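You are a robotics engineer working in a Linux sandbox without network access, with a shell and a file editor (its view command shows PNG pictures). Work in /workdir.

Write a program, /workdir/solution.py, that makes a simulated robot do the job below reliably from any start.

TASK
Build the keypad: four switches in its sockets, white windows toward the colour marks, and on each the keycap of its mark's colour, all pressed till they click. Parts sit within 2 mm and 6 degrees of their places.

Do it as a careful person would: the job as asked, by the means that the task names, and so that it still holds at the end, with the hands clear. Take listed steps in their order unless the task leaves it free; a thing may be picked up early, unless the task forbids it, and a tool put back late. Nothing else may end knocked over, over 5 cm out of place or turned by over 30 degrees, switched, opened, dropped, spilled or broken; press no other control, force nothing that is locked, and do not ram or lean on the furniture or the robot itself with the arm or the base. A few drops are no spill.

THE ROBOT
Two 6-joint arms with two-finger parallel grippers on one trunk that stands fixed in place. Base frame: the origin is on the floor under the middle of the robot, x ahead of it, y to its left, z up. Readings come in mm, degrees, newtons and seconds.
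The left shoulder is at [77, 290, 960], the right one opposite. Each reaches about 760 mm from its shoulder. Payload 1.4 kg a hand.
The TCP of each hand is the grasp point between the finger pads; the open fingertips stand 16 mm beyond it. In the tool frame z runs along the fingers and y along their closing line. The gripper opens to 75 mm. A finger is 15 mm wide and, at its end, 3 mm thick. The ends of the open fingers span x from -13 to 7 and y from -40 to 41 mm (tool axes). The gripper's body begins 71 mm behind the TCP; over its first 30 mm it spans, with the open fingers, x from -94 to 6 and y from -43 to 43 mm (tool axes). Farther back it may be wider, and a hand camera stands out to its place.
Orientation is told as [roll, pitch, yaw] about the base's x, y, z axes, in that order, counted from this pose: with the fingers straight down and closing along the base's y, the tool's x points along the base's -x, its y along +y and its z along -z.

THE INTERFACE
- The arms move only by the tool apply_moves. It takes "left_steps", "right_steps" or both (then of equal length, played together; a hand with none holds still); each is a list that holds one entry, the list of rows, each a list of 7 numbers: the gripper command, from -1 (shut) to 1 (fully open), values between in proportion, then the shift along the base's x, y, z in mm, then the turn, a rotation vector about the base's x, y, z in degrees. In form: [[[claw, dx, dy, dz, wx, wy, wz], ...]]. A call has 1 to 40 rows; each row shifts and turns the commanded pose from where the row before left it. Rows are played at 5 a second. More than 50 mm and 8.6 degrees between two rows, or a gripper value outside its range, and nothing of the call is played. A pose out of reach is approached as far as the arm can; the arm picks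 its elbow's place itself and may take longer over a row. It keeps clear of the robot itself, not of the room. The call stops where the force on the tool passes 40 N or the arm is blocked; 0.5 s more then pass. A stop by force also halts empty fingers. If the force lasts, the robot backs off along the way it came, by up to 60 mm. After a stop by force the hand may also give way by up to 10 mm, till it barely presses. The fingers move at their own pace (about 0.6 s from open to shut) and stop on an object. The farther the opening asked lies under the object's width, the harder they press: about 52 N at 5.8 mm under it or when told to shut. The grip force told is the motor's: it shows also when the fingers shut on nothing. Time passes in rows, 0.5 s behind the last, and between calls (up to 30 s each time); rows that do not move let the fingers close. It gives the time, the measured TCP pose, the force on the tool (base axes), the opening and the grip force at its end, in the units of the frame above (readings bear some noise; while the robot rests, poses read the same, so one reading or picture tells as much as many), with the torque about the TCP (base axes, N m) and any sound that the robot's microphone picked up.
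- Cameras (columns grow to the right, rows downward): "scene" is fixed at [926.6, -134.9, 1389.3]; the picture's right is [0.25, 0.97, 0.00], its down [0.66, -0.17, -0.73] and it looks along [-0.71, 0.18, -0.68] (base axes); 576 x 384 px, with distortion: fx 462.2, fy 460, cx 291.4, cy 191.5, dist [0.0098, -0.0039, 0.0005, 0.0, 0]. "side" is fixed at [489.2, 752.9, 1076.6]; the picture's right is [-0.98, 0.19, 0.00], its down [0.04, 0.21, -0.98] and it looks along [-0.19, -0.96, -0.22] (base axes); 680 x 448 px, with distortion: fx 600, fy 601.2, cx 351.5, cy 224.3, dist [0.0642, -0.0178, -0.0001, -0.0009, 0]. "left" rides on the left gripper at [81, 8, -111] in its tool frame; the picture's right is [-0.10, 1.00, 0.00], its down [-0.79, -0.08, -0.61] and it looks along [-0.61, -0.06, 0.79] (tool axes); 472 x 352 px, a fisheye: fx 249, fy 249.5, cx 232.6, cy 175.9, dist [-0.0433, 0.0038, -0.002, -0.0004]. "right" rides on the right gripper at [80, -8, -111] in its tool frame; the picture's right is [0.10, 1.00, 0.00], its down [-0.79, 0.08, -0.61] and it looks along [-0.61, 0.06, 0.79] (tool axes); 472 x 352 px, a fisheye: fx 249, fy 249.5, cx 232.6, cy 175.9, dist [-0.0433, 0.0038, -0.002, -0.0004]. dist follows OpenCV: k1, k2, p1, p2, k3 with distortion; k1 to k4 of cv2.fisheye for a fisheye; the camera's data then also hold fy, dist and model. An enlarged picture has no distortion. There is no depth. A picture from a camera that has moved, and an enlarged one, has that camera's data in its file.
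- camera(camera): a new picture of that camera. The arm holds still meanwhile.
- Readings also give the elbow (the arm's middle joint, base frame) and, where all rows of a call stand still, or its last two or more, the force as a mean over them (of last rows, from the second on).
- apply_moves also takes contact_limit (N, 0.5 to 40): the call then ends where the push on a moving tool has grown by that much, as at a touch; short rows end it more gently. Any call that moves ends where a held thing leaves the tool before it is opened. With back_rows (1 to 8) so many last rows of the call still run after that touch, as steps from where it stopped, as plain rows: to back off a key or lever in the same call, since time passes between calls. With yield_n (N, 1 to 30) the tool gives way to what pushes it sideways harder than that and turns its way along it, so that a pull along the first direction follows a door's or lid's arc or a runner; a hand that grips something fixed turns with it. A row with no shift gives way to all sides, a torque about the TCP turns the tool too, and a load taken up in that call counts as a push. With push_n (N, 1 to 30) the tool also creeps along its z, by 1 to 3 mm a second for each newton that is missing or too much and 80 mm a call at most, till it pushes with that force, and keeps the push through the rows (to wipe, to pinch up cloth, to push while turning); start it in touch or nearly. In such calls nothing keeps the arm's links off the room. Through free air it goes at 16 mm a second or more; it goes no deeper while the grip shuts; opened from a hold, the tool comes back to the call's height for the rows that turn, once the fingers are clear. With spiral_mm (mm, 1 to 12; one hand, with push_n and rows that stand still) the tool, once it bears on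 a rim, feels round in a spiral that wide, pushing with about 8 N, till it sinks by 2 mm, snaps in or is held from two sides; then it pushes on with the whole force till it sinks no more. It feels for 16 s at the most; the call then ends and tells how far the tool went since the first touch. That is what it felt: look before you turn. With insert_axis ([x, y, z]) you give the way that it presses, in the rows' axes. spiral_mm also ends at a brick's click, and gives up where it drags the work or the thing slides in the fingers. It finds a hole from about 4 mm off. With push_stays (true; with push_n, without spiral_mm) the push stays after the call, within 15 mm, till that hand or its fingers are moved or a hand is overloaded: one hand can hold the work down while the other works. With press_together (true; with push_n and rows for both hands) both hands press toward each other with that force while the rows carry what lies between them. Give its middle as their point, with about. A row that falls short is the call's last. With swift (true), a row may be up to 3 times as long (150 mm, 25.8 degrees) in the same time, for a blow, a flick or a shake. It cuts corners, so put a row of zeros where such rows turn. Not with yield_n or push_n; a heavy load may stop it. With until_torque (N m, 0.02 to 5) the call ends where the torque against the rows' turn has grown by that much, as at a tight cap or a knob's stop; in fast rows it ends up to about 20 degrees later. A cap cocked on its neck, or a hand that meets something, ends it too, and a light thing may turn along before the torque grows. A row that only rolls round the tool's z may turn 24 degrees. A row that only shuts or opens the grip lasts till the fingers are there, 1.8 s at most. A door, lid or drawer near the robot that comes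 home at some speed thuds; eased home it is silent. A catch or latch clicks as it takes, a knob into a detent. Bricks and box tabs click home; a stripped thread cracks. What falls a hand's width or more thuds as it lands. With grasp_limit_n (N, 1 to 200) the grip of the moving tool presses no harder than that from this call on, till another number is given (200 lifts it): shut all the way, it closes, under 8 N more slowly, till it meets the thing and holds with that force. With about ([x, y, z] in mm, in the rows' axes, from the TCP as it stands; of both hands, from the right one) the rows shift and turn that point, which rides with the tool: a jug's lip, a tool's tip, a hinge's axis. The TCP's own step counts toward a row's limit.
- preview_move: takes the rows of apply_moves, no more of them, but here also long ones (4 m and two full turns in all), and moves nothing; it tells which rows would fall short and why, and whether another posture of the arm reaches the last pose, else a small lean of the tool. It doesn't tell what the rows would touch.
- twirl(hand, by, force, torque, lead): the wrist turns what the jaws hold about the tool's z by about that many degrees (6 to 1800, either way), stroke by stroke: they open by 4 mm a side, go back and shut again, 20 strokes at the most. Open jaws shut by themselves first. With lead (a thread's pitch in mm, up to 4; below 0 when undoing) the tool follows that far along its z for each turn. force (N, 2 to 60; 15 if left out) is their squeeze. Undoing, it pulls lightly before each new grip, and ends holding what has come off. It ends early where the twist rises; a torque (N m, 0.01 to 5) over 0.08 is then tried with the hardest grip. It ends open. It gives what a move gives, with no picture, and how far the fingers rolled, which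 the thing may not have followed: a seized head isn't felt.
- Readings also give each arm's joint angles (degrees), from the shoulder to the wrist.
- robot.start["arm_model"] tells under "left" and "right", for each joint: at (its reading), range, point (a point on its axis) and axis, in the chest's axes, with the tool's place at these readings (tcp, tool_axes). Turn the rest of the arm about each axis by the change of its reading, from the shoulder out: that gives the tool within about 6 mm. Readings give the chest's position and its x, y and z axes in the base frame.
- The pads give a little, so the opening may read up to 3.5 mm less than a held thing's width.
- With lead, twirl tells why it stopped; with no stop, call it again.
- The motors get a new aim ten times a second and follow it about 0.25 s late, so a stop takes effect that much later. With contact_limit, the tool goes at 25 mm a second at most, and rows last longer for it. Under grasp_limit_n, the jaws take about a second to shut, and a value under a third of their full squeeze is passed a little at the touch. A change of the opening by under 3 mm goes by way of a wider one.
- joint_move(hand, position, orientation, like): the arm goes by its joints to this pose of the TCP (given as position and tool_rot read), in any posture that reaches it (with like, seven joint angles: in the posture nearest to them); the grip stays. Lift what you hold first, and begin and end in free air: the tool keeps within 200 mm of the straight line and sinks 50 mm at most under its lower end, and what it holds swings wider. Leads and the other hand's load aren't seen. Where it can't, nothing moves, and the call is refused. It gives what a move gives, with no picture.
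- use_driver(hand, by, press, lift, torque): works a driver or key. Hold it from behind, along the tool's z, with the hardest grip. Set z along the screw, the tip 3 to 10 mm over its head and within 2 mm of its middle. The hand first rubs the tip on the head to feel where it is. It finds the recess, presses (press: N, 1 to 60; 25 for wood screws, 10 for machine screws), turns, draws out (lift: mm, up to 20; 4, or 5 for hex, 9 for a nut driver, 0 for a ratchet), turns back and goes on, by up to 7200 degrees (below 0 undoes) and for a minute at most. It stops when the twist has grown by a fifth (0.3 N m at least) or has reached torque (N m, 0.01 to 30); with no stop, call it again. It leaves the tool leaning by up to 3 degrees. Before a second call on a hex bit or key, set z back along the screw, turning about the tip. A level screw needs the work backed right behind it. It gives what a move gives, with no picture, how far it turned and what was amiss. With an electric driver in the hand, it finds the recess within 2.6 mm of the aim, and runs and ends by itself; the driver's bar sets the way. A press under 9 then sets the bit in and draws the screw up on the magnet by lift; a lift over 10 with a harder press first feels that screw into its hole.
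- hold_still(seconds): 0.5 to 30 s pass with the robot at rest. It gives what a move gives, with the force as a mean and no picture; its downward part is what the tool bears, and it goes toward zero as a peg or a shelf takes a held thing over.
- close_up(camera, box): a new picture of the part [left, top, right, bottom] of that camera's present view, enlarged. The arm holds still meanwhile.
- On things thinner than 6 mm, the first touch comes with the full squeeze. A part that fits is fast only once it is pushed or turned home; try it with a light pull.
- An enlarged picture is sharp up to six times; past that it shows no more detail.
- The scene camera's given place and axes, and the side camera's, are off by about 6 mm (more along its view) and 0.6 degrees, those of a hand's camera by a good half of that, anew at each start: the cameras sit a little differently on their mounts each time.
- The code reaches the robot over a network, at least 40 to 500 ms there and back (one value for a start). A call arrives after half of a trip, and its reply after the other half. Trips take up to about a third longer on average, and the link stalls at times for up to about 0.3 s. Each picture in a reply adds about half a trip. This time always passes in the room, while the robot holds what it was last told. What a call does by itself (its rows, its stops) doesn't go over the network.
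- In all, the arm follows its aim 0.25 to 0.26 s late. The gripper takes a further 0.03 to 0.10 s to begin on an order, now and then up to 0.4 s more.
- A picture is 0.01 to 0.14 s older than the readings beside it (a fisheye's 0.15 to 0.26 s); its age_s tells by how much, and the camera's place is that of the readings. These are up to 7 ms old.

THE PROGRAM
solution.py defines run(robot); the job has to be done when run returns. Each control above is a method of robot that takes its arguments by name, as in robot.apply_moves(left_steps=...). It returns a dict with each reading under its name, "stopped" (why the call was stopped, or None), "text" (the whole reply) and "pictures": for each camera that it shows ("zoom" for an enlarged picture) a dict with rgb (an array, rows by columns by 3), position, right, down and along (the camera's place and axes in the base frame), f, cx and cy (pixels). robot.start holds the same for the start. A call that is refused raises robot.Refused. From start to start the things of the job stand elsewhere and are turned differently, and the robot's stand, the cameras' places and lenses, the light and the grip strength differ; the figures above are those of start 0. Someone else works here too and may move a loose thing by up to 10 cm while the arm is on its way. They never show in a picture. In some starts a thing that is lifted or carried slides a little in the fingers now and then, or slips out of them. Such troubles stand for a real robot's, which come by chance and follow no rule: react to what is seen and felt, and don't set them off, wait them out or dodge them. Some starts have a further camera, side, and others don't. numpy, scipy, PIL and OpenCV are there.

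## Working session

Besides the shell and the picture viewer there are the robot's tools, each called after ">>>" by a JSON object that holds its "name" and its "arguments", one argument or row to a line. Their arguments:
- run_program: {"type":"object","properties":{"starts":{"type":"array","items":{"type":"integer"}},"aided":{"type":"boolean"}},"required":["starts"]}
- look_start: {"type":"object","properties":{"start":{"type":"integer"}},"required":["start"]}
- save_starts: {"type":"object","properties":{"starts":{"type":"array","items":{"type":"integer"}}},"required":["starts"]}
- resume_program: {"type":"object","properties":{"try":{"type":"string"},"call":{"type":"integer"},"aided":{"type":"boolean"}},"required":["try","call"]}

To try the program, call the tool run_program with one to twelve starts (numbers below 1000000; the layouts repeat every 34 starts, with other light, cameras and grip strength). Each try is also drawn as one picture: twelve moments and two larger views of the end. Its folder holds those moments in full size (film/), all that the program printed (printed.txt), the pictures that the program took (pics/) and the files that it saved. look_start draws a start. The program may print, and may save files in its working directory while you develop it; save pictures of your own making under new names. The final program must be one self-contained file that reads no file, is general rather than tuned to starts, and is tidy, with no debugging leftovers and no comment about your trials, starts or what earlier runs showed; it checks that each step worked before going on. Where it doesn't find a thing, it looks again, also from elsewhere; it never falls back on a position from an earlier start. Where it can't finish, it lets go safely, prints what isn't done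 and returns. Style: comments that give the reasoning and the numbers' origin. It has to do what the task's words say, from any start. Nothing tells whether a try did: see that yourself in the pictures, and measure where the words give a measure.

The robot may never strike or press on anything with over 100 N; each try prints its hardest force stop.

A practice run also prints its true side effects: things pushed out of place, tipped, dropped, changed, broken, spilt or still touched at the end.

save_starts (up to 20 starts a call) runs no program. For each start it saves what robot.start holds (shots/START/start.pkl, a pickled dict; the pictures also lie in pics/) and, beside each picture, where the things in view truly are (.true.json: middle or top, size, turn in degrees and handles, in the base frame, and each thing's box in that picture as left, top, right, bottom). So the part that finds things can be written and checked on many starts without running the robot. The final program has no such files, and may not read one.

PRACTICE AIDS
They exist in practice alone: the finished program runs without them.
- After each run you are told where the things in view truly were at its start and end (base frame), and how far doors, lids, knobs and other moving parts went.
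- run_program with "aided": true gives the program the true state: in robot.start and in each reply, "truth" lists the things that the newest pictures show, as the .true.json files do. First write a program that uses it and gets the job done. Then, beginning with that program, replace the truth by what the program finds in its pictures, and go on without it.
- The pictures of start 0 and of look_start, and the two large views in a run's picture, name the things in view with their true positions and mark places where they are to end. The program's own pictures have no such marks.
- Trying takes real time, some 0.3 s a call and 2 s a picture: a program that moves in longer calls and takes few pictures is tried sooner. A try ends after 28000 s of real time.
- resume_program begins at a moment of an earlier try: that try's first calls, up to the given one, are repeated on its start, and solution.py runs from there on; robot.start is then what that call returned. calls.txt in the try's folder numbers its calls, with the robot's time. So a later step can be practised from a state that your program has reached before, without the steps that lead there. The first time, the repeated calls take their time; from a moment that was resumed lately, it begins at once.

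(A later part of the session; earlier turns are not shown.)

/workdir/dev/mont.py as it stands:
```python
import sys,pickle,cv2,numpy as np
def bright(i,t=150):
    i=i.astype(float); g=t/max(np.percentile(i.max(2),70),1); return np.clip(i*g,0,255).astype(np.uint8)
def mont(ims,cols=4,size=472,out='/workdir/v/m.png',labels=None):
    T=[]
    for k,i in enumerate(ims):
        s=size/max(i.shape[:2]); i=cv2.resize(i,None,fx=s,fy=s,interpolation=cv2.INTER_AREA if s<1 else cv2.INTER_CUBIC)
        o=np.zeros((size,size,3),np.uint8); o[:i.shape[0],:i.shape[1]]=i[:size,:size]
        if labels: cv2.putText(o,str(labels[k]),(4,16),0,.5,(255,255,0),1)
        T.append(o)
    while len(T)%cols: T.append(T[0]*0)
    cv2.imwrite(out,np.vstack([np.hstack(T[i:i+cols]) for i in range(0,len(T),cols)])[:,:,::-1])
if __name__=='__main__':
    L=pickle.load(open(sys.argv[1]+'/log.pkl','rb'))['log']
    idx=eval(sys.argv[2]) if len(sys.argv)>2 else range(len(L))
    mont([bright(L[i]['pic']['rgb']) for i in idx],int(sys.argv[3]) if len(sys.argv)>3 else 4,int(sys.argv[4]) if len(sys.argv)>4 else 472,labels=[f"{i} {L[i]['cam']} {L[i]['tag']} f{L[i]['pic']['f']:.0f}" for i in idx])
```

```bash
cd /workdir/src; cat 1_pose.py 2_shapes.py 5_bench.py
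```

```text
"""Build the keypad: four switches into the sockets, then the four keycaps onto them.

The arms' readings are off by millimetres and degrees, more than a socket allows. So every
grasp and every insertion is steered by the camera on the hand: models of the fingers, the
part and the case are fitted to the edges in enlarged pictures, and the hand moves by the
difference. Units are millimetres, degrees and newtons; a pose is a 4 x 4 matrix.
"""
from dataclasses import dataclass
from itertools import product

import cv2
import numpy as np
from numpy.linalg import inv, norm
from scipy.ndimage import gaussian_filter1d
from scipy.spatial import ConvexHull
from scipy.spatial.transform import Rotation


class Setback(Exception):
    """A step did not work; the message says what was seen or felt."""


# ------------------------------------------------------------------------------------ poses

def shift(x=0.0, y=0.0, z=0.0):
    pose = np.eye(4)
    pose[:3, 3] = x, y, z
    return pose


def turn(x=0.0, y=0.0, z=0.0):
    """The pose that turns by a rotation vector."""
    pose = np.eye(4)
    pose[:3, :3] = cv2.Rodrigues(np.radians([x, y, z]))[0]
    return pose


def place(pose):
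    return pose[..., :3, 3]


def apply(pose, points):
    """Carry rows of points through a pose, or through a whole stack of poses."""
    return np.asarray(points, float) @ pose[..., :3, :3].swapaxes(-1, -2) + pose[..., None, :3, 3]


def nudge(pose, step):
    """Shift a pose by step[:3] and turn it about its own origin by step[3:], in outer axes."""
    moved = turn(*step[3:]) @ pose
    moved[:3, 3] = place(pose) + step[:3]
    return moved


def gap(start, end):
    """The step with which nudge() takes one pose to the other."""
    rotation = Rotation.from_matrix(end[:3, :3] @ start[:3, :3].T)
    return np.r_[place(end) - place(start), np.degrees(rotation.as_rotvec())]


def heading(pose):
    return np.degrees(np.arctan2(pose[1, 0], pose[0, 0]))


def tilt(pose):
    return np.degrees(np.arccos(np.clip(pose[..., 2, 2], -1, 1)))


# ----------------------------------------------------------------------------------- shapes
# Switches, caps and sockets are of the common MX kind. Sizes that this does not settle, and
# those of the fingers, were measured in enlarged pictures.

class Solid:
    """A convex piece of one colour."""

    def __init__(self, colour, *corners):
        self.colour = colour
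        self.points = np.vstack(corners).astype(float)
        self.planes = np.unique(ConvexHull(self.points).equations.round(5), axis=0)


def ring(half_x, half_y, z, radius=0.0, x=0.0, y=0.0):
    """Points round a level rectangle with rounded corners."""
    angles = np.radians(np.add.outer([0, 90, 180, 270], [0, 30, 60, 90] if radius else [45]).ravel())
    corners = np.repeat([[1, 1], [-1, 1], [-1, -1], [1, -1]], len(angles) // 4, axis=0)
    flat = corners * [half_x - radius, half_y - radius] + radius * np.c_[np.cos(angles), np.sin(angles)]
    return np.c_[flat + [x, y], np.full(len(angles), z)]


def patch(colour, half_x, half_y, radius, x, y):
    return Solid(colour, ring(half_x, half_y, 0, radius, x, y), ring(half_x, half_y, 0.01, radius, x, y))


def placed(solids, pose):
    return [(solid, pose) for solid in solids]


HUES = ("yellow", "blue", "red", "green")

# The case's origin is the middle of its top; x runs along the row, y toward the marks.
CASE_HEIGHT = 18.0
KEY_X = (np.arange(4) - 1.5) * 19.05
SOCKET_Y, MARK_Y = -6.68, 13.77


def case_shape(marks):
    solids = [Solid("case", ring(49.6, 23.6, 0, 4), ring(50, 24, -0.4, 4), ring(50, 24, -17, 4))]
    for x, colour in zip(KEY_X, marks):
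        solids += [patch("socket", 7.04, 7.04, 0, x, SOCKET_Y), patch(colour, 7.04, 5.52, 2, x, MARK_Y)]
    return solids


# A switch's origin is under its flange, which ends on the case's top; its window faces +y.
SWITCH_SHAPE = [
    Solid("housing", ring(5.85, 5.85, -5, 0.5), ring(6.85, 6.85, -4, 0.8), ring(6.85, 6.85, 0, 0.8)),
    Solid("housing", ring(7.78, 7.78, 0, 0.8), ring(7.78, 7.78, 1.1, 0.8)),
    Solid("housing", ring(7.09, 7.09, 1, 1), ring(7.02, 7.02, 4.46, 1), ring(6.24, 6.24, 6.6, 1)),
    Solid("housing", ring(1.2, 1.2, -8.2, 1.2), ring(1.95, 1.95, -7.3, 1.95), ring(1.95, 1.95, -5, 1.95)),
    Solid("window", ring(4.1, 1.78, 6.68, y=5.4), ring(4.1, 0.1, 2.69, y=7.08)),
    Solid("stem", ring(3.55, 2.63, 6.6), ring(3.55, 2.63, 6.92)),
    Solid("stem", ring(2.05, 0.6, 6.92), ring(2.05, 0.6, 10.33)),
    Solid("stem", ring(0.6, 2.05, 6.92), ring(0.6, 2.05, 10.33)),
]


def cap_shape(colour):
    """A cap's origin is the middle of its lower rim."""
    return [Solid(colour, ring(9, 9, 0, 1), ring(8.87, 8.87, 4.33, 1.25), ring(8.05, 8.05, 8.85, 1.5))]


# The hand's own frame has its origin between the fingertips and z up along the fingers, which
# close along y. The camera stands out toward -x, the fingers widen toward +x.
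TOOL_IN_HAND = shift(z=16) @ turn(y=180)


def finger_shape(opening):
    """The lower 32 mm of both fingers, and above them a rough bound of what else they hide."""
    sections = [(0, -4.6, 5, 2.44, 0.3), (0.4, -5.6, 6.2, 3.09, 1), (1.6, -6, 7.8, 3.34, 1.24), (32, -6, 36, 8.74, 1.24)]
    blade = [(x, y, z) for z, front, back, thick, r in sections
             for x, y in ((back, 1.2), (back, thick), (front, 1.2), (front, thick - r),
                          (front + 0.3 * r, thick - 0.3 * r), (front + r, thick))]
    pad = [(x, y, z) for y in (0, 1.3) for x, z in ((-5.1, 0.4), (6, 0.4), (32.5, 32), (-5.1, 32))]
    root = [(x, y, z) for z, back, thick in ((28, 34, 9.4), (76, 94, 34)) for x in (-7, back) for y in (-1, thick)]
    return [Solid(colour, (np.array(points) + [0, opening / 2, 0]) * [1, side, 1])
            for side in (1, -1) for colour, points in (("finger", blade), ("finger", pad), ("hidden", root))]


@dataclass(eq=False)
class Kind:
    """A sort of part. Heights are those of its origin, or counted from it."""
    name: str
    colours: tuple  # by which it is spotted
    solids: list
    width: float    # between the fingers
    tips: float     # how low the fingertips reach on it when it is upright
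    waist: float    # the height at which the fingers are centred on it: a switch's flange, a cap's top
    middle: float   # where they take it when it is not
    seat: float     # height over the case's top when home
    rim: float      # the same when it has missed and stands on top
    rests: tuple    # tilts at which it can lie on the table
    releases: tuple  # tilts at which it may be let go on the way to righting it
    sides: tuple    # headings at which it looks different

    def __post_init__(self):
        self.points = np.vstack([solid.points for solid in self.solids])

    def resting(self, x, y, z, rotation):
        """Its pose when it lies at (x, y), turned so, on a surface at height z."""
        return shift(x, y, z - apply(rotation, self.points)[:, 2].min()) @ rotation


SWITCH = Kind("switch", ("housing", "stem"), SWITCH_SHAPE, width=15.6, tips=-0.4, waist=1.1, middle=0.5, seat=0, rim=5,
              rests=(0, 35, 78, 103, 142, 180), releases=(0, 35, 78, 103), sides=(0, 90, 180, 270))
CAPS = {hue: Kind(hue + " keycap", (hue,), cap_shape(hue), width=18, tips=1.6, waist=8.85, middle=5, seat=6.5, rim=10.3,
                  rests=(0, 93, 180), releases=(0, 40, 105), sides=(0,)) for hue in HUES}


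@dataclass(eq=False)
class Part:
    kind: Kind
    pose: np.ndarray


# ------------------------------------------------------------------------------------ bench

SURE, LIKELY = 1.3, 0.88  # merits, see Bench.identify


def disc(radius, hole=-1):
    """A kernel that averages over a disc or a ring; radii in cells."""
    distance = np.hypot(*np.mgrid[-int(radius):int(radius) + 1, -int(radius):int(radius) + 1])
    kernel = ((distance <= radius) & (distance > hole)).astype(np.float32)
    return kernel / kernel.sum()


class Bench:
    """What is known to lie on the table, and a map of where it is bare."""

    CORNER, CELL, CELLS = np.array([140, -340]), 2, (320, 400)  # the map spans all that the arms reach

    def __init__(self, calibration):
        self.calibration = calibration
        self.case, self.marks, self.case_solids = None, None, []
        self.seated = []  # parts that are home, with poses in the case's frame
        self.loose = []
        self.decoys = []  # places that looked like a part from afar, but not from close by
        self.footholds = []  # places where something has lain: the table is convex, so it spans them
        self.grid = self.CORNER + self.CELL * np.moveaxis(np.indices(self.CELLS), 0, -1)
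        self.bare, self.clutter, self.fresh = np.zeros((3, *self.CELLS), bool)

    def cells(self, points):
        index = np.round((points[..., :2] - self.CORNER) / self.CELL).astype(int)
        return tuple(np.moveaxis(np.clip(index, 0, np.array(self.CELLS) - 1), -1, 0))

    def on_case(self, points, margin=0):
        local = (points[..., :2] - place(self.case)[:2]) @ self.case[:2, :2]
        return (abs(local) < np.array([50, 24]) + margin).all(-1)

    def keypad(self, without=None):
        """The case with all that is home in it, as solids in the case's frame."""
        return self.case_solids + [Solid(solid.colour, apply(part.pose, solid.points))
                                   for part in self.seated if part is not without for solid in part.kind.solids]

    def scene(self, without=None):
        things = [] if self.case is None else placed(self.keypad(without), self.case)
        return things + [pair for part in self.loose if part is not without for pair in placed(part.kind.solids, part.pose)]

    def from_above(self, picture, height):
        """The picture laid out on the map at a height over the table: pixels, colours, and what is in view."""
        points = np.dstack([self.grid, np.full(self.CELLS, self.calibration.table + height)])
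        pixels = picture.project(points)
        sight = place(picture.pose) - points
        visible = picture.shows(pixels, 1) & (sight[..., 2] > 0.35 * norm(sight, axis=-1))  # not too grazing
        visible[visible] = picture.cast(picture.fingers, pixels[visible]) < 0
        visible = cv2.erode(visible.astype(np.uint8), np.ones((3, 3))) > 0
        return pixels, colour_features(picture.sample(np.clip(pixels, -9, 2000))), visible

    @staticmethod
    def classify(features, visible):
        names = np.array([name for name in COLOURS if name not in ("socket", "finger")])
        misfits = np.array([mismatch(features, name) for name in names])
        return np.where(visible & (misfits.min(0) < 1.3), names[misfits.argmin(0)], "")

    def chart(self, picture):
        """Note where the picture shows bare table, and where things that are not part of the job."""
        pixels, features, visible = self.from_above(picture, 0)
        bare = visible & (norm(features[..., 1:], axis=-1) < 0.75) & (features[..., 0] > -2.6)  # its tint, even in shadow
        bare = cv2.morphologyEx(bare.astype(np.uint8), cv2.MORPH_CLOSE, np.ones((3, 3))) > 0  # specks are no obstacles
        known = np.zeros(self.CELLS, np.uint8)
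        known[visible] = picture.cast(self.scene(), pixels[visible]) >= 0
        known = cv2.dilate(known, np.ones((5, 5))) > 0
        # Things hide the table behind them, so one look round's views add up; but they replace older ones.
        self.bare = self.bare & (self.fresh | ~visible) | bare
        self.fresh |= visible
        self.clutter = (self.clutter | visible & ~known) & ~self.bare
        return bare, visible

    def heights(self, without):
        """A map of how high things stand. Other things' heights aren't known; 14 mm is a middling guess."""
        heights = 14.0 * self.clutter
        heights[self.on_case(self.grid, 1)] = CASE_HEIGHT
        for part in [Part(part.kind, self.case @ part.pose) for part in self.seated] + self.loose:
            if part is not without:
                near = norm(self.grid - place(part.pose)[:2], axis=-1) < 0.65 * part.kind.width
                top = apply(part.pose, part.kind.points)[:, 2].max() - self.calibration.table
                heights[near] = np.maximum(heights[near], top)
        return heights

    def free_spots(self, part):
        """Up to 20 places between the part and the case where it can be put down."""
        free = self.bare | (norm(self.grid - place(part.pose)[:2], axis=-1) < 24) & ~self.clutter
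        room = cv2.distanceTransform((free & (self.heights(part) == 0)).astype(np.uint8), cv2.DIST_L2, 3) * self.CELL
        hull = cv2.convexHull(np.array(self.footholds, np.float32))
        spots = np.array([spot for spot in self.grid[::10, ::10].reshape(-1, 2) if room[self.cells(spot)] > 20
                          and cv2.pointPolygonTest(hull, spot.astype(float).tolist(), False) >= 0]).reshape(-1, 2)
        detour = norm(spots - place(part.pose)[:2], axis=1) + norm(spots - place(self.case)[:2], axis=1)
        return spots[np.argsort(detour - 8 * np.minimum(room[self.cells(spots)], 36))[:20]]

    def spot_case(self, picture):
        """The likeliest pose of the case: a row of marks, one of each hue, parted by grey, with the sockets beside."""
        _, features, visible = self.from_above(picture, CASE_HEIGHT)
        labels = self.classify(features, visible)
        hues, grey, filled = ([cv2.blur(np.isin(labels, colours).astype(np.float32), (3, 3)) for colours in group]
                              for group in (HUES, [("case", "window", "table")], [("housing", "stem", *HUES)]))

        def row(shares, xs, y, rotation):
            return np.array([np.roll(shares, -np.round(rotation[:2, :2] @ [x, y] / self.CELL).astype(int), (0, 1)) for x in xs])

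        best, pose = 0.15, None
        for angle in range(0, 360, 6):
            rotation = turn(z=angle)
            scores = (np.min([row(hue, KEY_X, MARK_Y, rotation).max(0) for hue in hues], axis=0)
                      * row(filled[0], KEY_X, SOCKET_Y, rotation).mean(0)
                      * row(grey[0], (-41, -19, 0, 19, 41), MARK_Y, rotation).mean(0))
            if scores.max() > best:
                best = scores.max()
                pose = shift(*self.grid.reshape(-1, 2)[scores.argmax()], self.calibration.table + CASE_HEIGHT) @ rotation
        return pose

    def spot_parts(self, picture, kind):
        """Places where the picture shows a blot of a part's colour and size, the likeliest first."""
        pixels, features, visible = self.from_above(picture, 7)
        blots = np.isin(self.classify(features, visible), kind.colours)
        if blots.any():
            keypad = picture.labels(placed(self.keypad(), self.case), pixels[blots])
            blots[blots] = ~np.isin(keypad, kind.colours + ("socket",) * (kind is SWITCH))
        blots = blots.astype(np.float32)
        scores = cv2.filter2D(blots, -1, disc(8 / self.CELL)) - 2 * cv2.filter2D(blots, -1, disc(21 / self.CELL, 16 / self.CELL))
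        places = []
        while scores.max() > 0.35 and len(places) < 10:
            places.append(self.grid.reshape(-1, 2)[scores.argmax()])
            scores[norm(self.grid - places[-1], axis=-1) < 16] = 0
        return places

    def identify(self, picture, kind, spot, reach, without=None):
        """The best pose for a part of this kind near the spot, upright or not, and its merit.

        The merit counts outline and colours. A part in good light gets over SURE, one in the hand's
        shadow over LIKELY; dark clutter seen from afar can lie between the two.
        """
        floor = self.calibration.table + CASE_HEIGHT * self.on_case(spot)
        others = self.scene(without)
        best, pose = 0, None
        for tilts in (kind.rests[:1], kind.rests[1:]):
            tipped = tilts[0] > 0
            rotations = [turn(z=yaw) @ turn(y=angle) @ turn(z=side) for angle in tilts for side in kind.sides
                         for yaw in range(0, 360 if angle % 180 else 90, 15)]
            guesses = picture.slide(kind.solids, [kind.resting(*spot, floor, rotation) for rotation in rotations], reach, others)
            for _, guess in guesses[:10 if tipped else 4]:
                lean = 4 if tipped else 1
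                seen = picture.fit(kind.solids, guess, [5, 5, 4, lean, lean, 8], others)
                # There are many more ways to lie tipped, so one of them fits by chance more easily.
                merit = seen.share + 0.5 * picture.slide(kind.solids, [seen.pose], 0, others)[0][0] - 0.12 * tipped
                if seen.share > 0.58 and merit > best:
                    best, pose = merit, seen.pose
            if best > 1.45 and kind is SWITCH:  # plainly upright; a cap's outline is much the same on its back
                break
        return pose, best
```

```bash
cd /workdir/src; cat 3_picture.py; cd ../dev; cat lib.py rc.py ps.py
```

```text
# --------------------------------------------------------------------------------- pictures
# Colours are given as multiples of the table's RGB in the same picture, which takes out the
# exposure and the colour cast.
COLOURS = {
    "table": (1, 1, 1), "case": (0.82, 0.95, 1), "socket": (0.15, 0.28, 0.19), "housing": (0.2, 0.2, 0.21),
    "window": (1.07, 1.27, 1.33), "stem": (0.78, 0.41, 0.12), "finger": (0.34, 0.38, 0.4),
    "yellow": (1.13, 1.08, 0.23), "blue": (0.26, 0.56, 1.08), "red": (0.91, 0.31, 0.29), "green": (0.27, 0.82, 0.47),
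}
STRONG = HUES + ("stem",)
TABLE_TINT = np.array([0.22, -0.15])  # log(R/G) and log(B/G) of the pink top, as a first guess


def colour_features(rgb):
    """Brightness and two tints, each in units of its spread over a shaded surface."""
    logs = np.log(np.asarray(rgb, np.float32) + 0.08)
    red, green, blue = np.moveaxis(logs, -1, 0)
    return np.stack([logs.mean(-1) / 0.35, (red - green) / 0.17, (blue - green) / 0.2], -1)


def mismatch(features, colour):
    """0 for that very colour, over 1 for another. A strong colour is known in the hand's shadow too."""
    shades = ((1, 0), (0.5, 0.7), (0.25, 1.5)) if colour in STRONG else ((1, 0),)
    return np.log1p(np.min([((features - colour_features(np.multiply(light, COLOURS[colour]))) ** 2).sum(-1) + odds
                            for light, odds in shades], axis=0) / 3)


def grain(features):
    """The run of the edges in a picture: cosine and sine of twice their angle, fading where they are faint."""
    dx, dy = (cv2.Sobel(features, -1, *order) / 8 for order in ((1, 0), (0, 1)))
    xx, yy, xy = ((a * b).sum(-1, keepdims=True) for a, b in ((dx, dx), (dy, dy), (dx, dy)))
    return np.dstack([xx - yy, 2 * xy]) / (xx + yy + 0.1)


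def edge_filter(inside, outside):
    """RGB weights that step by 1 across the edge between two colours, how plain that edge is, and
    the strong inside colour's brightness if the step is to be taken relative to that (else 0)."""
    a, b = np.array(COLOURS[inside]), np.array(COLOURS[outside])
    by_hue = inside in STRONG and outside not in STRONG
    weights = a - b
    if by_hue or (inside, outside) == ("case", "table"):
        weights = a - b * (a @ b) / (b @ b)  # blind to shadows on the ground beside the thing
    strength = weights @ (a - b)
    return np.r_[weights / strength, min(1, 2 * np.sqrt(strength)), by_hue * a.mean()]


@dataclass
class Fit:
    pose: np.ndarray
    share: float        # of the visible outline, the part that lies on an edge of the picture
    spread: np.ndarray  # covariance of the pose, as a step for nudge()


class Picture:
    """An enlarged picture, which has no distortion, taken from a known pose."""

    def __init__(self, data, pose, fingers, tint):
        self.pose, self.fingers = pose, fingers
        self.to_camera = inv(pose)
        self.focal, self.centre = data["f"], np.array([data["cx"], data["cy"]])
        rgb = cv2.GaussianBlur(data["rgb"].astype(np.float32), (0, 0), 0.7)
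        self.size = np.array(rgb.shape[1::-1])
        samples = cv2.blur(rgb, (6, 6))[::6, ::6].reshape(-1, 3) + 1
        samples = samples[samples[:, 1] > 0.4 * np.percentile(samples[:, 1], 90)]
        tints = np.log(samples[:, [0, 2]] / samples[:, [1]])
        for _ in range(3):  # the grey case lies 0.15 from the table's tint, so half of that parts them
            distance = norm(tints - tint, axis=1)
            on_table = distance <= max(0.08, np.percentile(distance, 2))
            tint = np.median(tints[on_table], axis=0)
        self.tint = tint
        self.image = rgb / (np.median(samples[on_table, 1]) * np.exp([tint[0], 0, tint[1]])).astype(np.float32)

    def project(self, points):
        local = apply(self.to_camera, points)
        return local[..., :2] / np.maximum(local[..., 2:], 1) * self.focal + self.centre

    def shows(self, pixels, border=6):
        return ((pixels > border) & (pixels < self.size - 1 - border)).all(-1)

    def sample(self, pixels):
        return cv2.remap(self.image, pixels.astype(np.float32), None, cv2.INTER_LINEAR, borderMode=cv2.BORDER_REPLICATE)

    def cast(self, scene, pixels):
        """For each pixel, the index of the nearest (solid, pose) of the scene there, or -1."""
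        rays = np.c_[(pixels - self.centre) / self.focal, np.ones(len(pixels))]
        nearest, which = np.full(len(rays), np.inf), np.full(len(rays), -1)
        for index, (solid, pose) in enumerate(scene):
            corners = self.project(apply(pose, solid.points))
            near = np.flatnonzero(((pixels >= corners.min(0)) & (pixels <= corners.max(0))).all(1))
            if len(near):
                local = self.to_camera @ pose
                normals = solid.planes[:, :3] @ local[:3, :3].T
                slope = rays[near] @ normals.T
                depth = (normals @ place(local) - solid.planes[:, 3]) / np.where(slope == 0, 1e-9, slope)
                enter, leave = np.where(slope < 0, depth, 0).max(1), np.where(slope >= 0, depth, np.inf).min(1)
                hit = (enter < leave) & (enter < nearest[near])
                nearest[near[hit]], which[near[hit]] = enter[hit], index
        return which

    def labels(self, scene, pixels):
        """The colour that the scene should show at each pixel."""
        names = np.array([solid.colour for solid, _ in scene] + ["table"])
        return names[self.cast(scene, pixels.reshape(-1, 2))].reshape(pixels.shape[:-1])

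    def outline(self, solids, pose, others):
        """Points 3 px apart where a solid should meet another colour, their normals, and the filters."""
        scene = placed(solids, pose) + self.fingers + list(others)
        points, normals, owners = [], [], []
        for index, solid in enumerate(solids):
            corners = apply(pose, solid.points)
            pixels = self.project(corners)
            first = cv2.convexHull(pixels.astype(np.float32), returnPoints=False)[:, 0]
            second = np.roll(first, -1)
            sides = pixels[second] - pixels[first]
            lengths = norm(sides, axis=1) + 1e-9
            ends = np.r_[0, np.cumsum(lengths)]
            along = np.arange(1.5, min(ends[-1], 4000), 3)
            side = np.searchsorted(ends, along) - 1
            part = ((along - ends[side]) / lengths[side])[:, None]
            on_side = corners[first[side]] * (1 - part) + corners[second[side]] * part
            # Blur rounds sharp corners off, so the 2 px next to them are left out.
            sharp = (np.roll(sides, 1, 0) * sides).sum(1) < 0.6 * lengths * np.roll(lengths, 1)
            keep = ~(sharp[side] & (along - ends[side] < 2) | np.roll(sharp, -1)[side] & (ends[side + 1] - along < 2))
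            if solid.colour == "socket":  # the far rim has the pale inner wall under it and shows no clean edge
                outward = np.cross(corners[second[side]] - corners[first[side]], pose[:3, 2])
                outward *= np.sign((outward * (on_side - corners.mean(0))).sum(1, keepdims=True))
                sight = place(self.pose) - on_side
                keep &= (outward * sight).sum(1) > -0.03 * norm(outward, axis=1) * sight[:, 2]
            points.append(on_side[keep])
            normals.append((sides[side, ::-1] * [1, -1] / lengths[side, None])[keep])
            owners.append(np.full(keep.sum(), index))
        points, normals, owners = map(np.concatenate, (points, normals, owners))
        pixels = self.project(points)
        probes = pixels + normals * np.array([-0.3, -2.5, 0.7, 3])[:, None, None]
        hits = self.cast(scene, probes.reshape(-1, 2)).reshape(4, -1)
        inside, deep, outside, far = np.array([solid.colour for solid, _ in scene] + ["table"])[hits]
        clean = ((hits[0] == owners) & (deep == inside) & (outside != inside) & (far == outside)
                 & (inside != "hidden") & (outside != "hidden") & self.shows(pixels))
        pairs = list(zip(inside[clean], outside[clean]))
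        filters = {pair: edge_filter(*pair) for pair in set(pairs)}
        return points[clean], normals[clean], np.array([filters[pair] for pair in pairs])

    def edges(self, pixels, normals, filters, reach):
        """How far along each normal the picture's edge lies, and a weight from 0 to 1."""
        offsets = np.arange(-reach - 3, reach + 3.01, 0.5)
        lines = pixels[:, None] + normals[:, None] * offsets[:, None]
        sideways = (normals[:, ::-1] * [1, -1])[:, None]
        profiles = sum(self.sample(lines + k * sideways) for k in (-1, 0, 1)) / 3
        levels, usual = (profiles * filters[:, None, :3]).sum(-1), filters[:, 4:]
        # The crease between a lit face and a shaded one steps in level too, but not in purity.
        purity = levels * np.where(usual > 0, (usual + 0.05) / (profiles.mean(-1) + 0.05), 1)
        level, purity, rgb, features = (-2 * gaussian_filter1d(values, 1.6, axis=1, order=1)[:, 5:-5]
                                        for values in (levels, purity, profiles, colour_features(profiles)))
        # Glare can give a face any colour, so an edge of any kind counts too. A full step of the right kind gives 0.28.
        plain = np.maximum(purity, 0) + 0.12 * np.tanh(norm(features, axis=-1) / 0.35) ** 2 * np.where(purity < -0.04, 0.6, 1)
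        offsets, rows = offsets[5:-5], np.arange(len(pixels))
        best = (plain * np.exp(-0.5 * (offsets / reach) ** 2))[:, 1:-1].argmax(1) + 1
        steps = np.where(purity[rows, best, None] > 0.06, level, norm(rgb, axis=-1))
        for _ in range(3):  # climb to the steepest place, from which the measures above stray a little
            climb = (steps[rows, best + 1] > steps[rows, best]) * 1 - (steps[rows, best - 1] > steps[rows, best])
            best = np.clip(best + climb, 1, len(offsets) - 2)
        before, peak, after = (steps[rows, best + k] for k in (-1, 0, 1))
        between = np.clip(0.5 * (before - after) / np.minimum(before - 2 * peak + after, -1e-6), -1, 1)
        weights = np.clip(plain[rows, best] / 0.2, 0, 1) ** 2 * (peak >= np.maximum(before, after))
        return offsets[best] + 0.5 * between, weights

    def fit(self, solids, expected, slack, others=(), start=None, axes=None, reaches=(8, 6, 4, 3, 2, 2)):
        """Lay the solids' outline on the picture's edges.

        slack is how far the pose may plausibly lie from the expected one: three shifts and
        three turns, along the axes of the pose `axes` or else the base's.
        """
        frame = np.kron(np.eye(2), np.eye(3) if axes is None else axes[:3, :3])
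        stiffness = frame @ np.diag(1 / np.square(slack)) @ frame.T
        pose = expected if start is None else start
        for reach in reaches:
            points, normals, filters = self.outline(solids, pose, others)
            if len(points) < 20:
                return Fit(pose, 0, inv(stiffness))
            offsets, weights = self.edges(self.project(points), normals, filters, reach)
            local = apply(self.to_camera, points)
            per_mm = np.c_[normals, -(normals * local[:, :2]).sum(1) / local[:, 2]] * self.focal / local[:, 2:]
            per_mm = per_mm @ self.to_camera[:3, :3]
            slopes = np.c_[per_mm, np.radians(np.cross(points - place(pose), per_mm))]
            step, strain = np.zeros(6), stiffness @ gap(expected, pose)
            for _ in range(5):  # least squares that ever less heed the points which disagree
                misses = offsets - slopes @ step
                heed = weights * filters[:, 3] / (1 + (4 * misses / reach) ** 2) / (reach / 2) ** 2
                information = slopes.T * heed @ slopes + stiffness
                step = np.linalg.solve(information, slopes.T @ (heed * offsets) - strain)
            pose = nudge(pose, step)
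        on_edge = (abs(offsets - slopes @ step) < 1.2) & (weights > 0.08)
        return Fit(pose, np.average(on_edge, weights=filters[:, 3]), inv(information))

    def slide(self, solids, poses, reach, others=()):
        """Slide each pose across the view, by up to reach, to where its colours suit the picture best.

        Returns (score, pose) pairs, the best first. The score is what a pixel of the thing gains
        on average over being taken for background: about 1 for the thing, under 0 for bare table.
        """
        per_mm = self.focal / apply(self.to_camera, [place(poses[0])])[0, 2]
        cell = int(np.clip(per_mm / 2, 2, 5))  # pixels are pooled to about half a millimetre
        columns, rows = self.size // cell

        def grid(low, high):
            return (np.stack(np.meshgrid(*map(np.arange, low, high)), -1) + 0.5) * cell - 0.5

        pooled = cv2.resize(self.image[:rows * cell, :columns * cell], (columns, rows), interpolation=cv2.INTER_AREA)
        features = colour_features(pooled)
        behind = self.labels(self.fingers + list(others), grid((0, 0), (columns, rows)))
        free = ~np.isin(behind, ("finger", "hidden"))
        background = np.minimum(mismatch(features, "table"), 1.2)
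        for colour in set(np.unique(behind[free])) - {"table"}:
            background = np.where(behind == colour, np.minimum(background, mismatch(features, colour)), background)
        colours = sorted({solid.colour for solid in solids} - {"hidden"})
        gains = [(background - mismatch(features, colour)) * free for colour in colours]
        clear = cv2.erode(free.astype(np.uint8), np.ones((5, 5)))
        # A part has about a third as many cells along its edges as within them; both are to count alike.
        gains += [3 * cv2.GaussianBlur(layer * clear, (0, 0), 0.7) for layer in np.moveaxis(grain(features), -1, 0)]
        cells = int(reach * per_mm / cell)
        border = cells + 60
        gains = [np.pad(gain, border).astype(np.float32) for gain in gains]
        palette = colour_features([COLOURS.get(solid.colour, COLOURS["finger"]) for solid in solids] + [COLOURS["table"]])
        names = np.array([solid.colour for solid in solids] + ["table"])
        found, area = [], 1
        for pose in poses:
            pixels = self.project(apply(pose, np.vstack([solid.points for solid in solids]))) // cell
            low, high = np.clip([pixels.min(0) - 2, pixels.max(0) + 2], -60, [columns + 59, rows + 59]).astype(int)
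            centres = grid(low, high + 1)
            which = self.cast(placed(solids, pose), centres.reshape(-1, 2)).reshape(centres.shape[:2])
            layers = [names[which] == colour for colour in colours] + list(np.moveaxis(grain(palette[which]), -1, 0))
            (left, top), (right, bottom) = low + border - cells, high + border + cells + 1
            scores = sum(cv2.matchTemplate(gain[top:bottom, left:right], layer.astype(np.float32), cv2.TM_CCORR)
                         for gain, layer in zip(gains, layers))
            _, score, _, corner = cv2.minMaxLoc(scores)
            across = self.pose[:3, :2] @ (np.array(corner) - cells) * cell / per_mm
            found.append((score, shift(*across) @ pose))
            area += np.sum(layers[:-2]) / len(poses)
        return sorted([(score / area, pose) for score, pose in found], key=lambda pair: -pair[0])
import glob,pickle,sys
for _f in sorted(glob.glob('/workdir/src/[0-9]*.py')): exec(compile(open(_f).read(),_f,'exec'))
np.set_printoptions(precision=2,suppress=True,linewidth=170)
from mont import mont,bright
lay=pickle.load(open('/workdir/dev/lay.pkl','rb'))
def start(s): return pickle.load(open(f'/workdir/shots/{s}/start.pkl','rb'))
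def draw(p,items,k=1.,others=()):
    im=np.clip(p.image*[170,125,110],0,255).astype(np.uint8); im=cv2.resize(im,None,fx=k,fy=k,interpolation=cv2.INTER_CUBIC)
    for i,(solids,pose) in enumerate(items):
        oth=[q for j,(a,b) in enumerate(items) if j!=i for q in placed(a,b)]+list(others)
        P,N,F=p.outline(solids,pose,oth)
        if not len(P): continue
        uv=p.project(P); off,w=p.edges(uv,N,F,2)
        for u,r,ww in zip(uv,off,w): cv2.circle(im,tuple(np.round((u+.5)*k-.5).astype(int)),int(k>1.5),(0,255,255) if abs(r)<1.2 and ww>.15 else (255,0,255),-1)
    return im
import json,os,time
KINDS={k.name:k for k in [SWITCH]+list(CAPS.values())}
class Look:
    def __init__(s,d,f,truth): s.__dict__.update(d); s.f=f; s.truth=truth
    @property
    def pic(s):
        d=json.load(open(s.f[:-4]+'.json')); d['rgb']=cv2.imread(s.f)[:,:,::-1]
        return Picture(d,s.pose@s.mount,placed(finger_shape(s.opening),s.pose),s.tint)
    def bench(s):
        c=Calibration(); c.state[-2]=s.table+18; b=Bench(c); b.case=s.case; b.marks=list(HUES); b.case_solids=case_shape(HUES)
        b.seated=[Part(KINDS[n],p) for n,p in s.seated]; b.loose=[Part(KINDS[n],p) for n,p in s.loose]; return b
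    def true(s,name,at):
        c=[t for t in s.truth or [] if t['name'].endswith(name) and 'centre' in t]
        return min(c,key=lambda t:norm(np.array(t['centre'])-at[:3])) if c else None
def looks(run):
    run=glob.glob('/workdir/runs/%s'%run)[0]; L=pickle.load(open(run+'/looks.pkl','rb')); R=pickle.load(open(run+'/rec.pkl','rb'))['calls']
    F=sorted(glob.glob(run+'/pics/*zoom.png'),key=lambda f:int(os.path.basename(f).split('_')[0])); F=F[len(F)-len(L):]
    return {l['n']:Look(l,f,R[l['n']-1][2].get('truth')) for l,f in zip(L,F)}
def fv(x): return ' '.join('%.1f'%v for v in x)
"""rc.py run a b : list of calls"""
import sys,glob,pickle,numpy as np
np.set_printoptions(precision=1,suppress=True,linewidth=170)
R=pickle.load(open(glob.glob('/workdir/runs/%s*'%sys.argv[1])[0]+'/rec.pkl','rb'))
last={}
for i,(n,k,r) in enumerate(R['calls'],1):
    if n=='apply_moves':
        h='left' if 'left_steps' in k else 'right'; rows=np.array(k[h+'_steps'][0]); p=np.r_[r[h+'_position'],r[h+'_tool_rot']]
        if int(sys.argv[2])<=i<=int(sys.argv[3]): print(i,h[0],len(rows),'claw %.2f'%rows[-1,0],rows[:,1:4].sum(0),'->',(p-last.get(h,p))[:3],p,'F',np.array(r[h+'_ft_force']),'op',r[h+'_opening'],r.get('heard') or '',r['stopped'] or '')
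        last[h]=p
from lib import *
def sim(s,verbose=False):
    S=start(s); cal=Calibration(); cal.state[:42]=0
    j=Job.__new__(Job); j.calibration=cal; j.arms=[Arm.__new__(Arm),Arm.__new__(Arm)]
    for a,n in zip(j.arms,('left','right')): a.__init__(type('R',(),{'start':S}),n,cal,set())
    b=j.bench=Bench(cal); b.bare[:]=True; b.marks=list(HUES); b.case_solids=case_shape(HUES)
    for t in lay[s]:
        if 'yaw' not in t: continue
        M=shift(*t['centre'][:2],750)@turn(z=t['yaw']+180)
        if t['name']=='keypad case': b.case=shift(z=18)@M; b.footholds+=list(apply(b.case,ring(45,20,0))[:,:2])
        elif t['name']=='key switch': b.loose.append(Part(SWITCH,shift(z=8.2)@M)); b.footholds.append(place(M)[:2])
        elif 'keycap' in t['name']: b.loose.append(Part(KINDS[t['name']],M)); b.footholds.append(place(M)[:2])
        else:
            l=(b.grid-place(M)[:2])@M[:2,:2]; m=(abs(l)<np.array(t['size'][:2])/2).all(-1); b.bare[m]=False; b.clutter[m]=True
    o=[]
    while j.wanted() and len(o)<25:
        try: st=j.next_step()
        except Setback: o.append('FAIL'); break
        b.loose.remove(st.part); H=st.target@st.grasp; m=min(st.arm.joints.margin(H),st.arm.joints.margin(shift(z=HOVER)@H))
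        if st.seat is None: b.loose.append(Part(st.part.kind,st.target)); o.append('t')
        else: b.seated.append(Part(st.part.kind,st.seat)); o.append('%s%.0f/%.0f'%(st.arm.name[0],pitch_of(H),m))
    return o
if __name__=='__main__':
    from multiprocessing import Pool
    with Pool(2) as P:
        for s,o in enumerate(P.map(sim,range(34))): print(s,' '.join(o))
```

```bash
cd /workdir/dev; python3 rc.py 024_start37 214 226; cat trace.py rec.py; ls /workdir; ls /workdir/runs | tail -20
```

```text
215 r 3 claw -0.32 [ 0.  0. 12.] -> [-1.  -0.5  7.9] [476.9  -0.9 789.4   4.5  -9.4 -64.8] F [-0.5 -0.8 -1.6] op 25.5  
216 r 8 claw -0.32 [  0.3   0.1 -13.1] -> [ 1.3  0.3 -9.2] [478.2  -0.6 780.2   4.9  -9.2 -64.9] F [4.1 3.  4.8] op 25.2  
218 r 6 claw -1.00 [0. 0. 0.] -> [2.4 3.1 0.2] [480.6   2.5 780.4   5.5  -9.  -65. ] F [-3.8 -2.9  2.3] op 14.6  
219 r 7 claw -1.00 [ 0.  0. 30.] -> [-2.3 -2.6 27.9] [478.3  -0.1 808.3   4.9  -9.  -64.9] F [-2.6 -1.3 -0.3] op 14.6  
221 r 35 claw -1.00 [ 17.6 -95.4  13.4] -> [ 32.7 -20.6  11.4] [511.  -20.7 819.7   4.  -11.3  14.8] F [ 2.6  1.7 -3.5] op 14.6  stopped in row 17 (right hand): the force on the tool passed its limit at 40 N (the readings are from after the stop); the commanded pose is now the measured one
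222 r 6 claw -1.00 [0. 0. 0.] -> [-13.3  -7.3 -13.2] [497.7 -28.  806.5   2.9  -7.4  15. ] F [ 1.2  2.2 -3.4] op 14.6  stopped in row 2 (right hand): the force on the tool passed its limit at 40 N (the readings are from after the stop); the commanded pose is now the measured one
223 r 6 claw -1.00 [0. 0. 0.] -> [1.1 0.1 0.9] [498.8 -27.9 807.4   3.   -7.8  15. ] F [ 6.1  3.4 -0.3] op 14.6  
224 r 14 claw -1.00 [-31.4  18.9  14.8] -> [-27.8  20.5  19. ] [471.   -7.4 826.4  -3.3 -13.8  85.4] F [3.  2.1 1.1] op 14.6  
225 r 6 claw -1.00 [ -3.6  -1.5 -16.1] -> [ -5.5  -2.5 -17.5] [465.5  -9.9 808.9  -2.5 -13.3  85.8] F [-0.1 -0.8  1.5] op 14.6  
def _wrap(cls,name,after=None,before=None):
    f=getattr(cls,name)
    def g(self,*a,**k):
        if before: before(self,*a,**k)
        r=f(self,*a,**k)
        if after: after(r,self,*a,**k)
        return r
    setattr(cls,name,g)
def _v(x): return ' '.join('%.1f'%v for v in x)
def _p(M): return '(%.0f %.0f %.1f h%.0f t%.0f)'%(*place(M),heading(M),tilt(M))
_fits=[]; _J=[None]; _pics=[]
_wrap(Job,'__init__',lambda r,j,robot:_J.__setitem__(0,j))
def _fit(r,p,solids,expected,slack,others=(),*a,**k): _fits.append((p,solids,r,others)); del _fits[:-30]
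_wrap(Picture,'fit',_fit)
def _lk(r,a,points):
    j=_J[0]; b=j.bench
    _pics.append(dict(n=_N[0],arm=a.name,pose=a.pose,mount=a.mount,opening=a.opening,tint=a.tint,hold=j.hold,case=b.case,table=j.calibration.table,
      part=j.step and (j.step.part.kind.name,j.step.part.pose),seat=j.step and j.step.seat,seated=[(p.kind.name,p.pose) for p in b.seated],loose=[(p.kind.name,p.pose) for p in b.loose]))
_wrap(Arm,'look',_lk)
def _best(tag,n=1,pose=None):
    F=[f for f in _fits if f[0] is _fits[-1][0]] if _fits else []
    if pose is not None: F=[f for f in F if np.allclose(f[2].pose,pose,atol=1e-4)] or F
    if not F: return -1
    p,so,r,oth=F[-1]
    overlay(p,[(so,r.pose)],tag,oth)
    return r.share
_c=[None]; _m={}
_wrap(Arm,'find_fingertips',lambda r,a:dbg('fingertips',a.name,'%.2f'%max(f[2].share for f in _fits[-4:]),_v(gap(_m[a.name],a.mount))),lambda a:_m.setdefault(a.name,a.mount))
_wrap(Bench,'spot_case',lambda r,b,p:dbg('spot_case',r is not None and _p(r)))
def _idb(*a,**k): _fits.clear()
_wrap(Bench,'identify',lambda r,b,p,kind,spot,*a:dbg('identify',kind.name,_v(spot),r[0] is not None and _p(r[0]),'%.2f'%_best('id',pose=r[0]),'merit %.2f'%r[1]),_idb)
def _scb(j,arm,reach,key=None): _c[0]=j.bench.case
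def _sc(r,j,arm,reach,key=None):
    s=_best('case')
    if reach or s<.75: dbg('case',arm.name,'%.2f'%s,_v(gap(_c[0],j.bench.case)))
_wrap(Job,'see_case',_sc,_scb)
def _spb(j,arm,part,reach,**k): _c[0]=part.pose
_wrap(Job,'see_part',lambda r,j,arm,part,reach,**k:dbg(' part','%.2f'%_best('part',pose=part.pose),_v(gap(_c[0],part.pose)),'| miss',_v(gap(arm.pose,part.pose@j.step.grasp)[:3])),_spb)
def _shb(j,p,o=(),**k): _c[0]=j.hold
def _sh(r,j,p,o=(),**k):
    s=j.step; r=s.arm.pose@j.hold; e=gap(s.target if s.seat is None else j.bench.case@s.seat,r); R=j.bench.case[:3,:3]
    dbg(' held','%.2f'%_best('held',pose=r),_v(gap(_c[0],j.hold)),'| at',_v(np.r_[e[:3]@R,e[3:]@R]) if norm(e[:2])<15 else '','F%.0f'%s.arm.force[2])
_wrap(Job,'see_held',_sh,_shb)
def _ns(r,j):
    H=r.part.pose@r.grasp; H2=r.target@r.grasp
    dbg('STEP',r.part.kind.name,_p(r.part.pose),r.arm.name,'pitch %.0f>%.0f'%(pitch_of(H),pitch_of(H2)),'table' if r.seat is None else 'key%.0f'%(r.seat[0,3]/19.05+1.5),_p(r.target),'cost %.1f'%r.cost,'t%.0f'%r.arm.reply['clock'])
_wrap(Job,'next_step',_ns)
_wrap(Arm,'set_opening',lambda r,a,mm:mm==0 and a.opening>3 and dbg(' grip',a.opening))
def _seat(tag):
    j=_J[0]; F=[f for f in _fits if f[0] is _fits[-1][0]]; part,seat=_I[0]; R=j.bench.case[:3,:3]; e=gap(j.bench.case@seat,F[-1][2].pose)
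    dbg(' seat',part.kind.name,tag,'%.2f'%_best('seat'),_v(np.r_[e[:3]@R,e[3:]@R]),j.out[0].name,'p%.0f'%pitch_of(j.out[0].pose))
_I=[None]
_wrap(Job,'inspect',lambda r,j,part,seat,latched:_seat('clicked' if latched else 'open'),lambda j,part,seat,latched:_I.__setitem__(0,(part,seat)))
_wrap(Job,'straighten',None,lambda j,*a:(_seat('twisted'),dbg('STRAIGHTEN')))
_wrap(Job,'check',None,lambda j:dbg('CHECK'))
_wrap(Job,'examine',lambda r,j,kind,pose:dbg('EXAMINE',kind.name,_p(pose),r is not None and _p(r)))
_T=[]
_wrap(Job,'push',lambda r,j,arm,hand,n,**k:dbg(' push F%.0f'%max(f for f,p in _T),'drift %.1f'%max(norm((p-_T[1][1])[:2]) for f,p in _T[1:-1]),'steps',len(_T)-3),lambda *a,**k:_T.clear())
_wrap(Arm,'take',lambda r,a,reply:_T.append((a.force[2],place(a.reading))))
def _prs(r,j): dbg('SEATED',j.step.part.kind.name,'Fmax %.0f'%_F[0]); _F[0]=0
_wrap(Job,'press',_prs)
_F=[0]
def _tk(r,a,reply): _F[0]=max(_F[0],a.force[2])
_wrap(Arm,'take',_tk)
def _sb(s,m): Exception.__init__(s,m); dbg('SETBACK',m,'%.2f'%_best('fail'))
Setback.__init__=_sb
_run=run
def run(robot):
    r=Rec(robot); t0=time.time()
    try: _run(r)
    except Exception: dbg(traceback.format_exc()); print('CRASH')
    finally:
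        r.save(); pickle.dump(_pics,open('looks.pkl','wb')); dbg('END',[k.name for k,_ in _J[0].wanted()],'cpu %.0f real %.0f'%(time.process_time(),time.time()-t0))
# ---- development wrapper (never part of the final program)
import pickle, time, traceback
np.set_printoptions(precision=2,suppress=True,linewidth=170)
_dbg=open('dbg.txt','w'); _N=[0]
def dbg(*a): print('[%d]'%_N[0],*a,file=_dbg,flush=True)
def _strip(r):
    r=dict(r); r['pictures']={k:{a:b for a,b in p.items() if a!='rgb'} for k,p in (r.get('pictures') or {}).items()}; return r
class Rec:
    def __init__(s,robot): s._r=robot; s.start=robot.start; s.Refused=robot.Refused; s.calls=[]
    def __getattr__(s,n):
        def call(**k):
            r=getattr(s._r,n)(**k); _N[0]+=1; s.calls.append((n,k,_strip(r)))
            if r.get('stopped'): dbg('STOP',r['stopped'])
            if r.get('heard'): dbg('HEARD',r['heard'])
            return r
        return call
    def save(s): pickle.dump(dict(start=s.start,calls=s.calls),open('rec.pkl','wb'))
def overlay(p,items,tag='',others=()):
    im=np.clip(p.image*[170,125,110],0,255).astype(np.uint8)
    for i,(solids,pose) in enumerate(items):
        oth=[q for j,(a,b) in enumerate(items) if j!=i for q in placed(a,b)]+list(others)
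        P,N,F=p.outline(solids,pose,oth)
        if not len(P): continue
        uv=p.project(P); off,w=p.edges(uv,N,F,2)
        for u,r,ww in zip(uv,off,w): cv2.circle(im,tuple(np.round(u).astype(int)),0,(0,255,255) if abs(r)<1.2 and ww>.15 else (255,0,255),-1)
    cv2.imwrite('o%03d_%s.jpg'%(_N[0],tag),im[:,:,::-1],[1,92])
dev
pics
runs
shots
solution.py
src
src_v1
start0
tab.py
tab2.py
v
021_start2
021_start4
021_start7
022_start17
023_start10
023_start11
023_start12
023_start15
023_start17
023_start22
023_start26
023_start8
024_start35
024_start37
024_start39
024_start40
024_start43
024_start47
024_start48
024_start50
```

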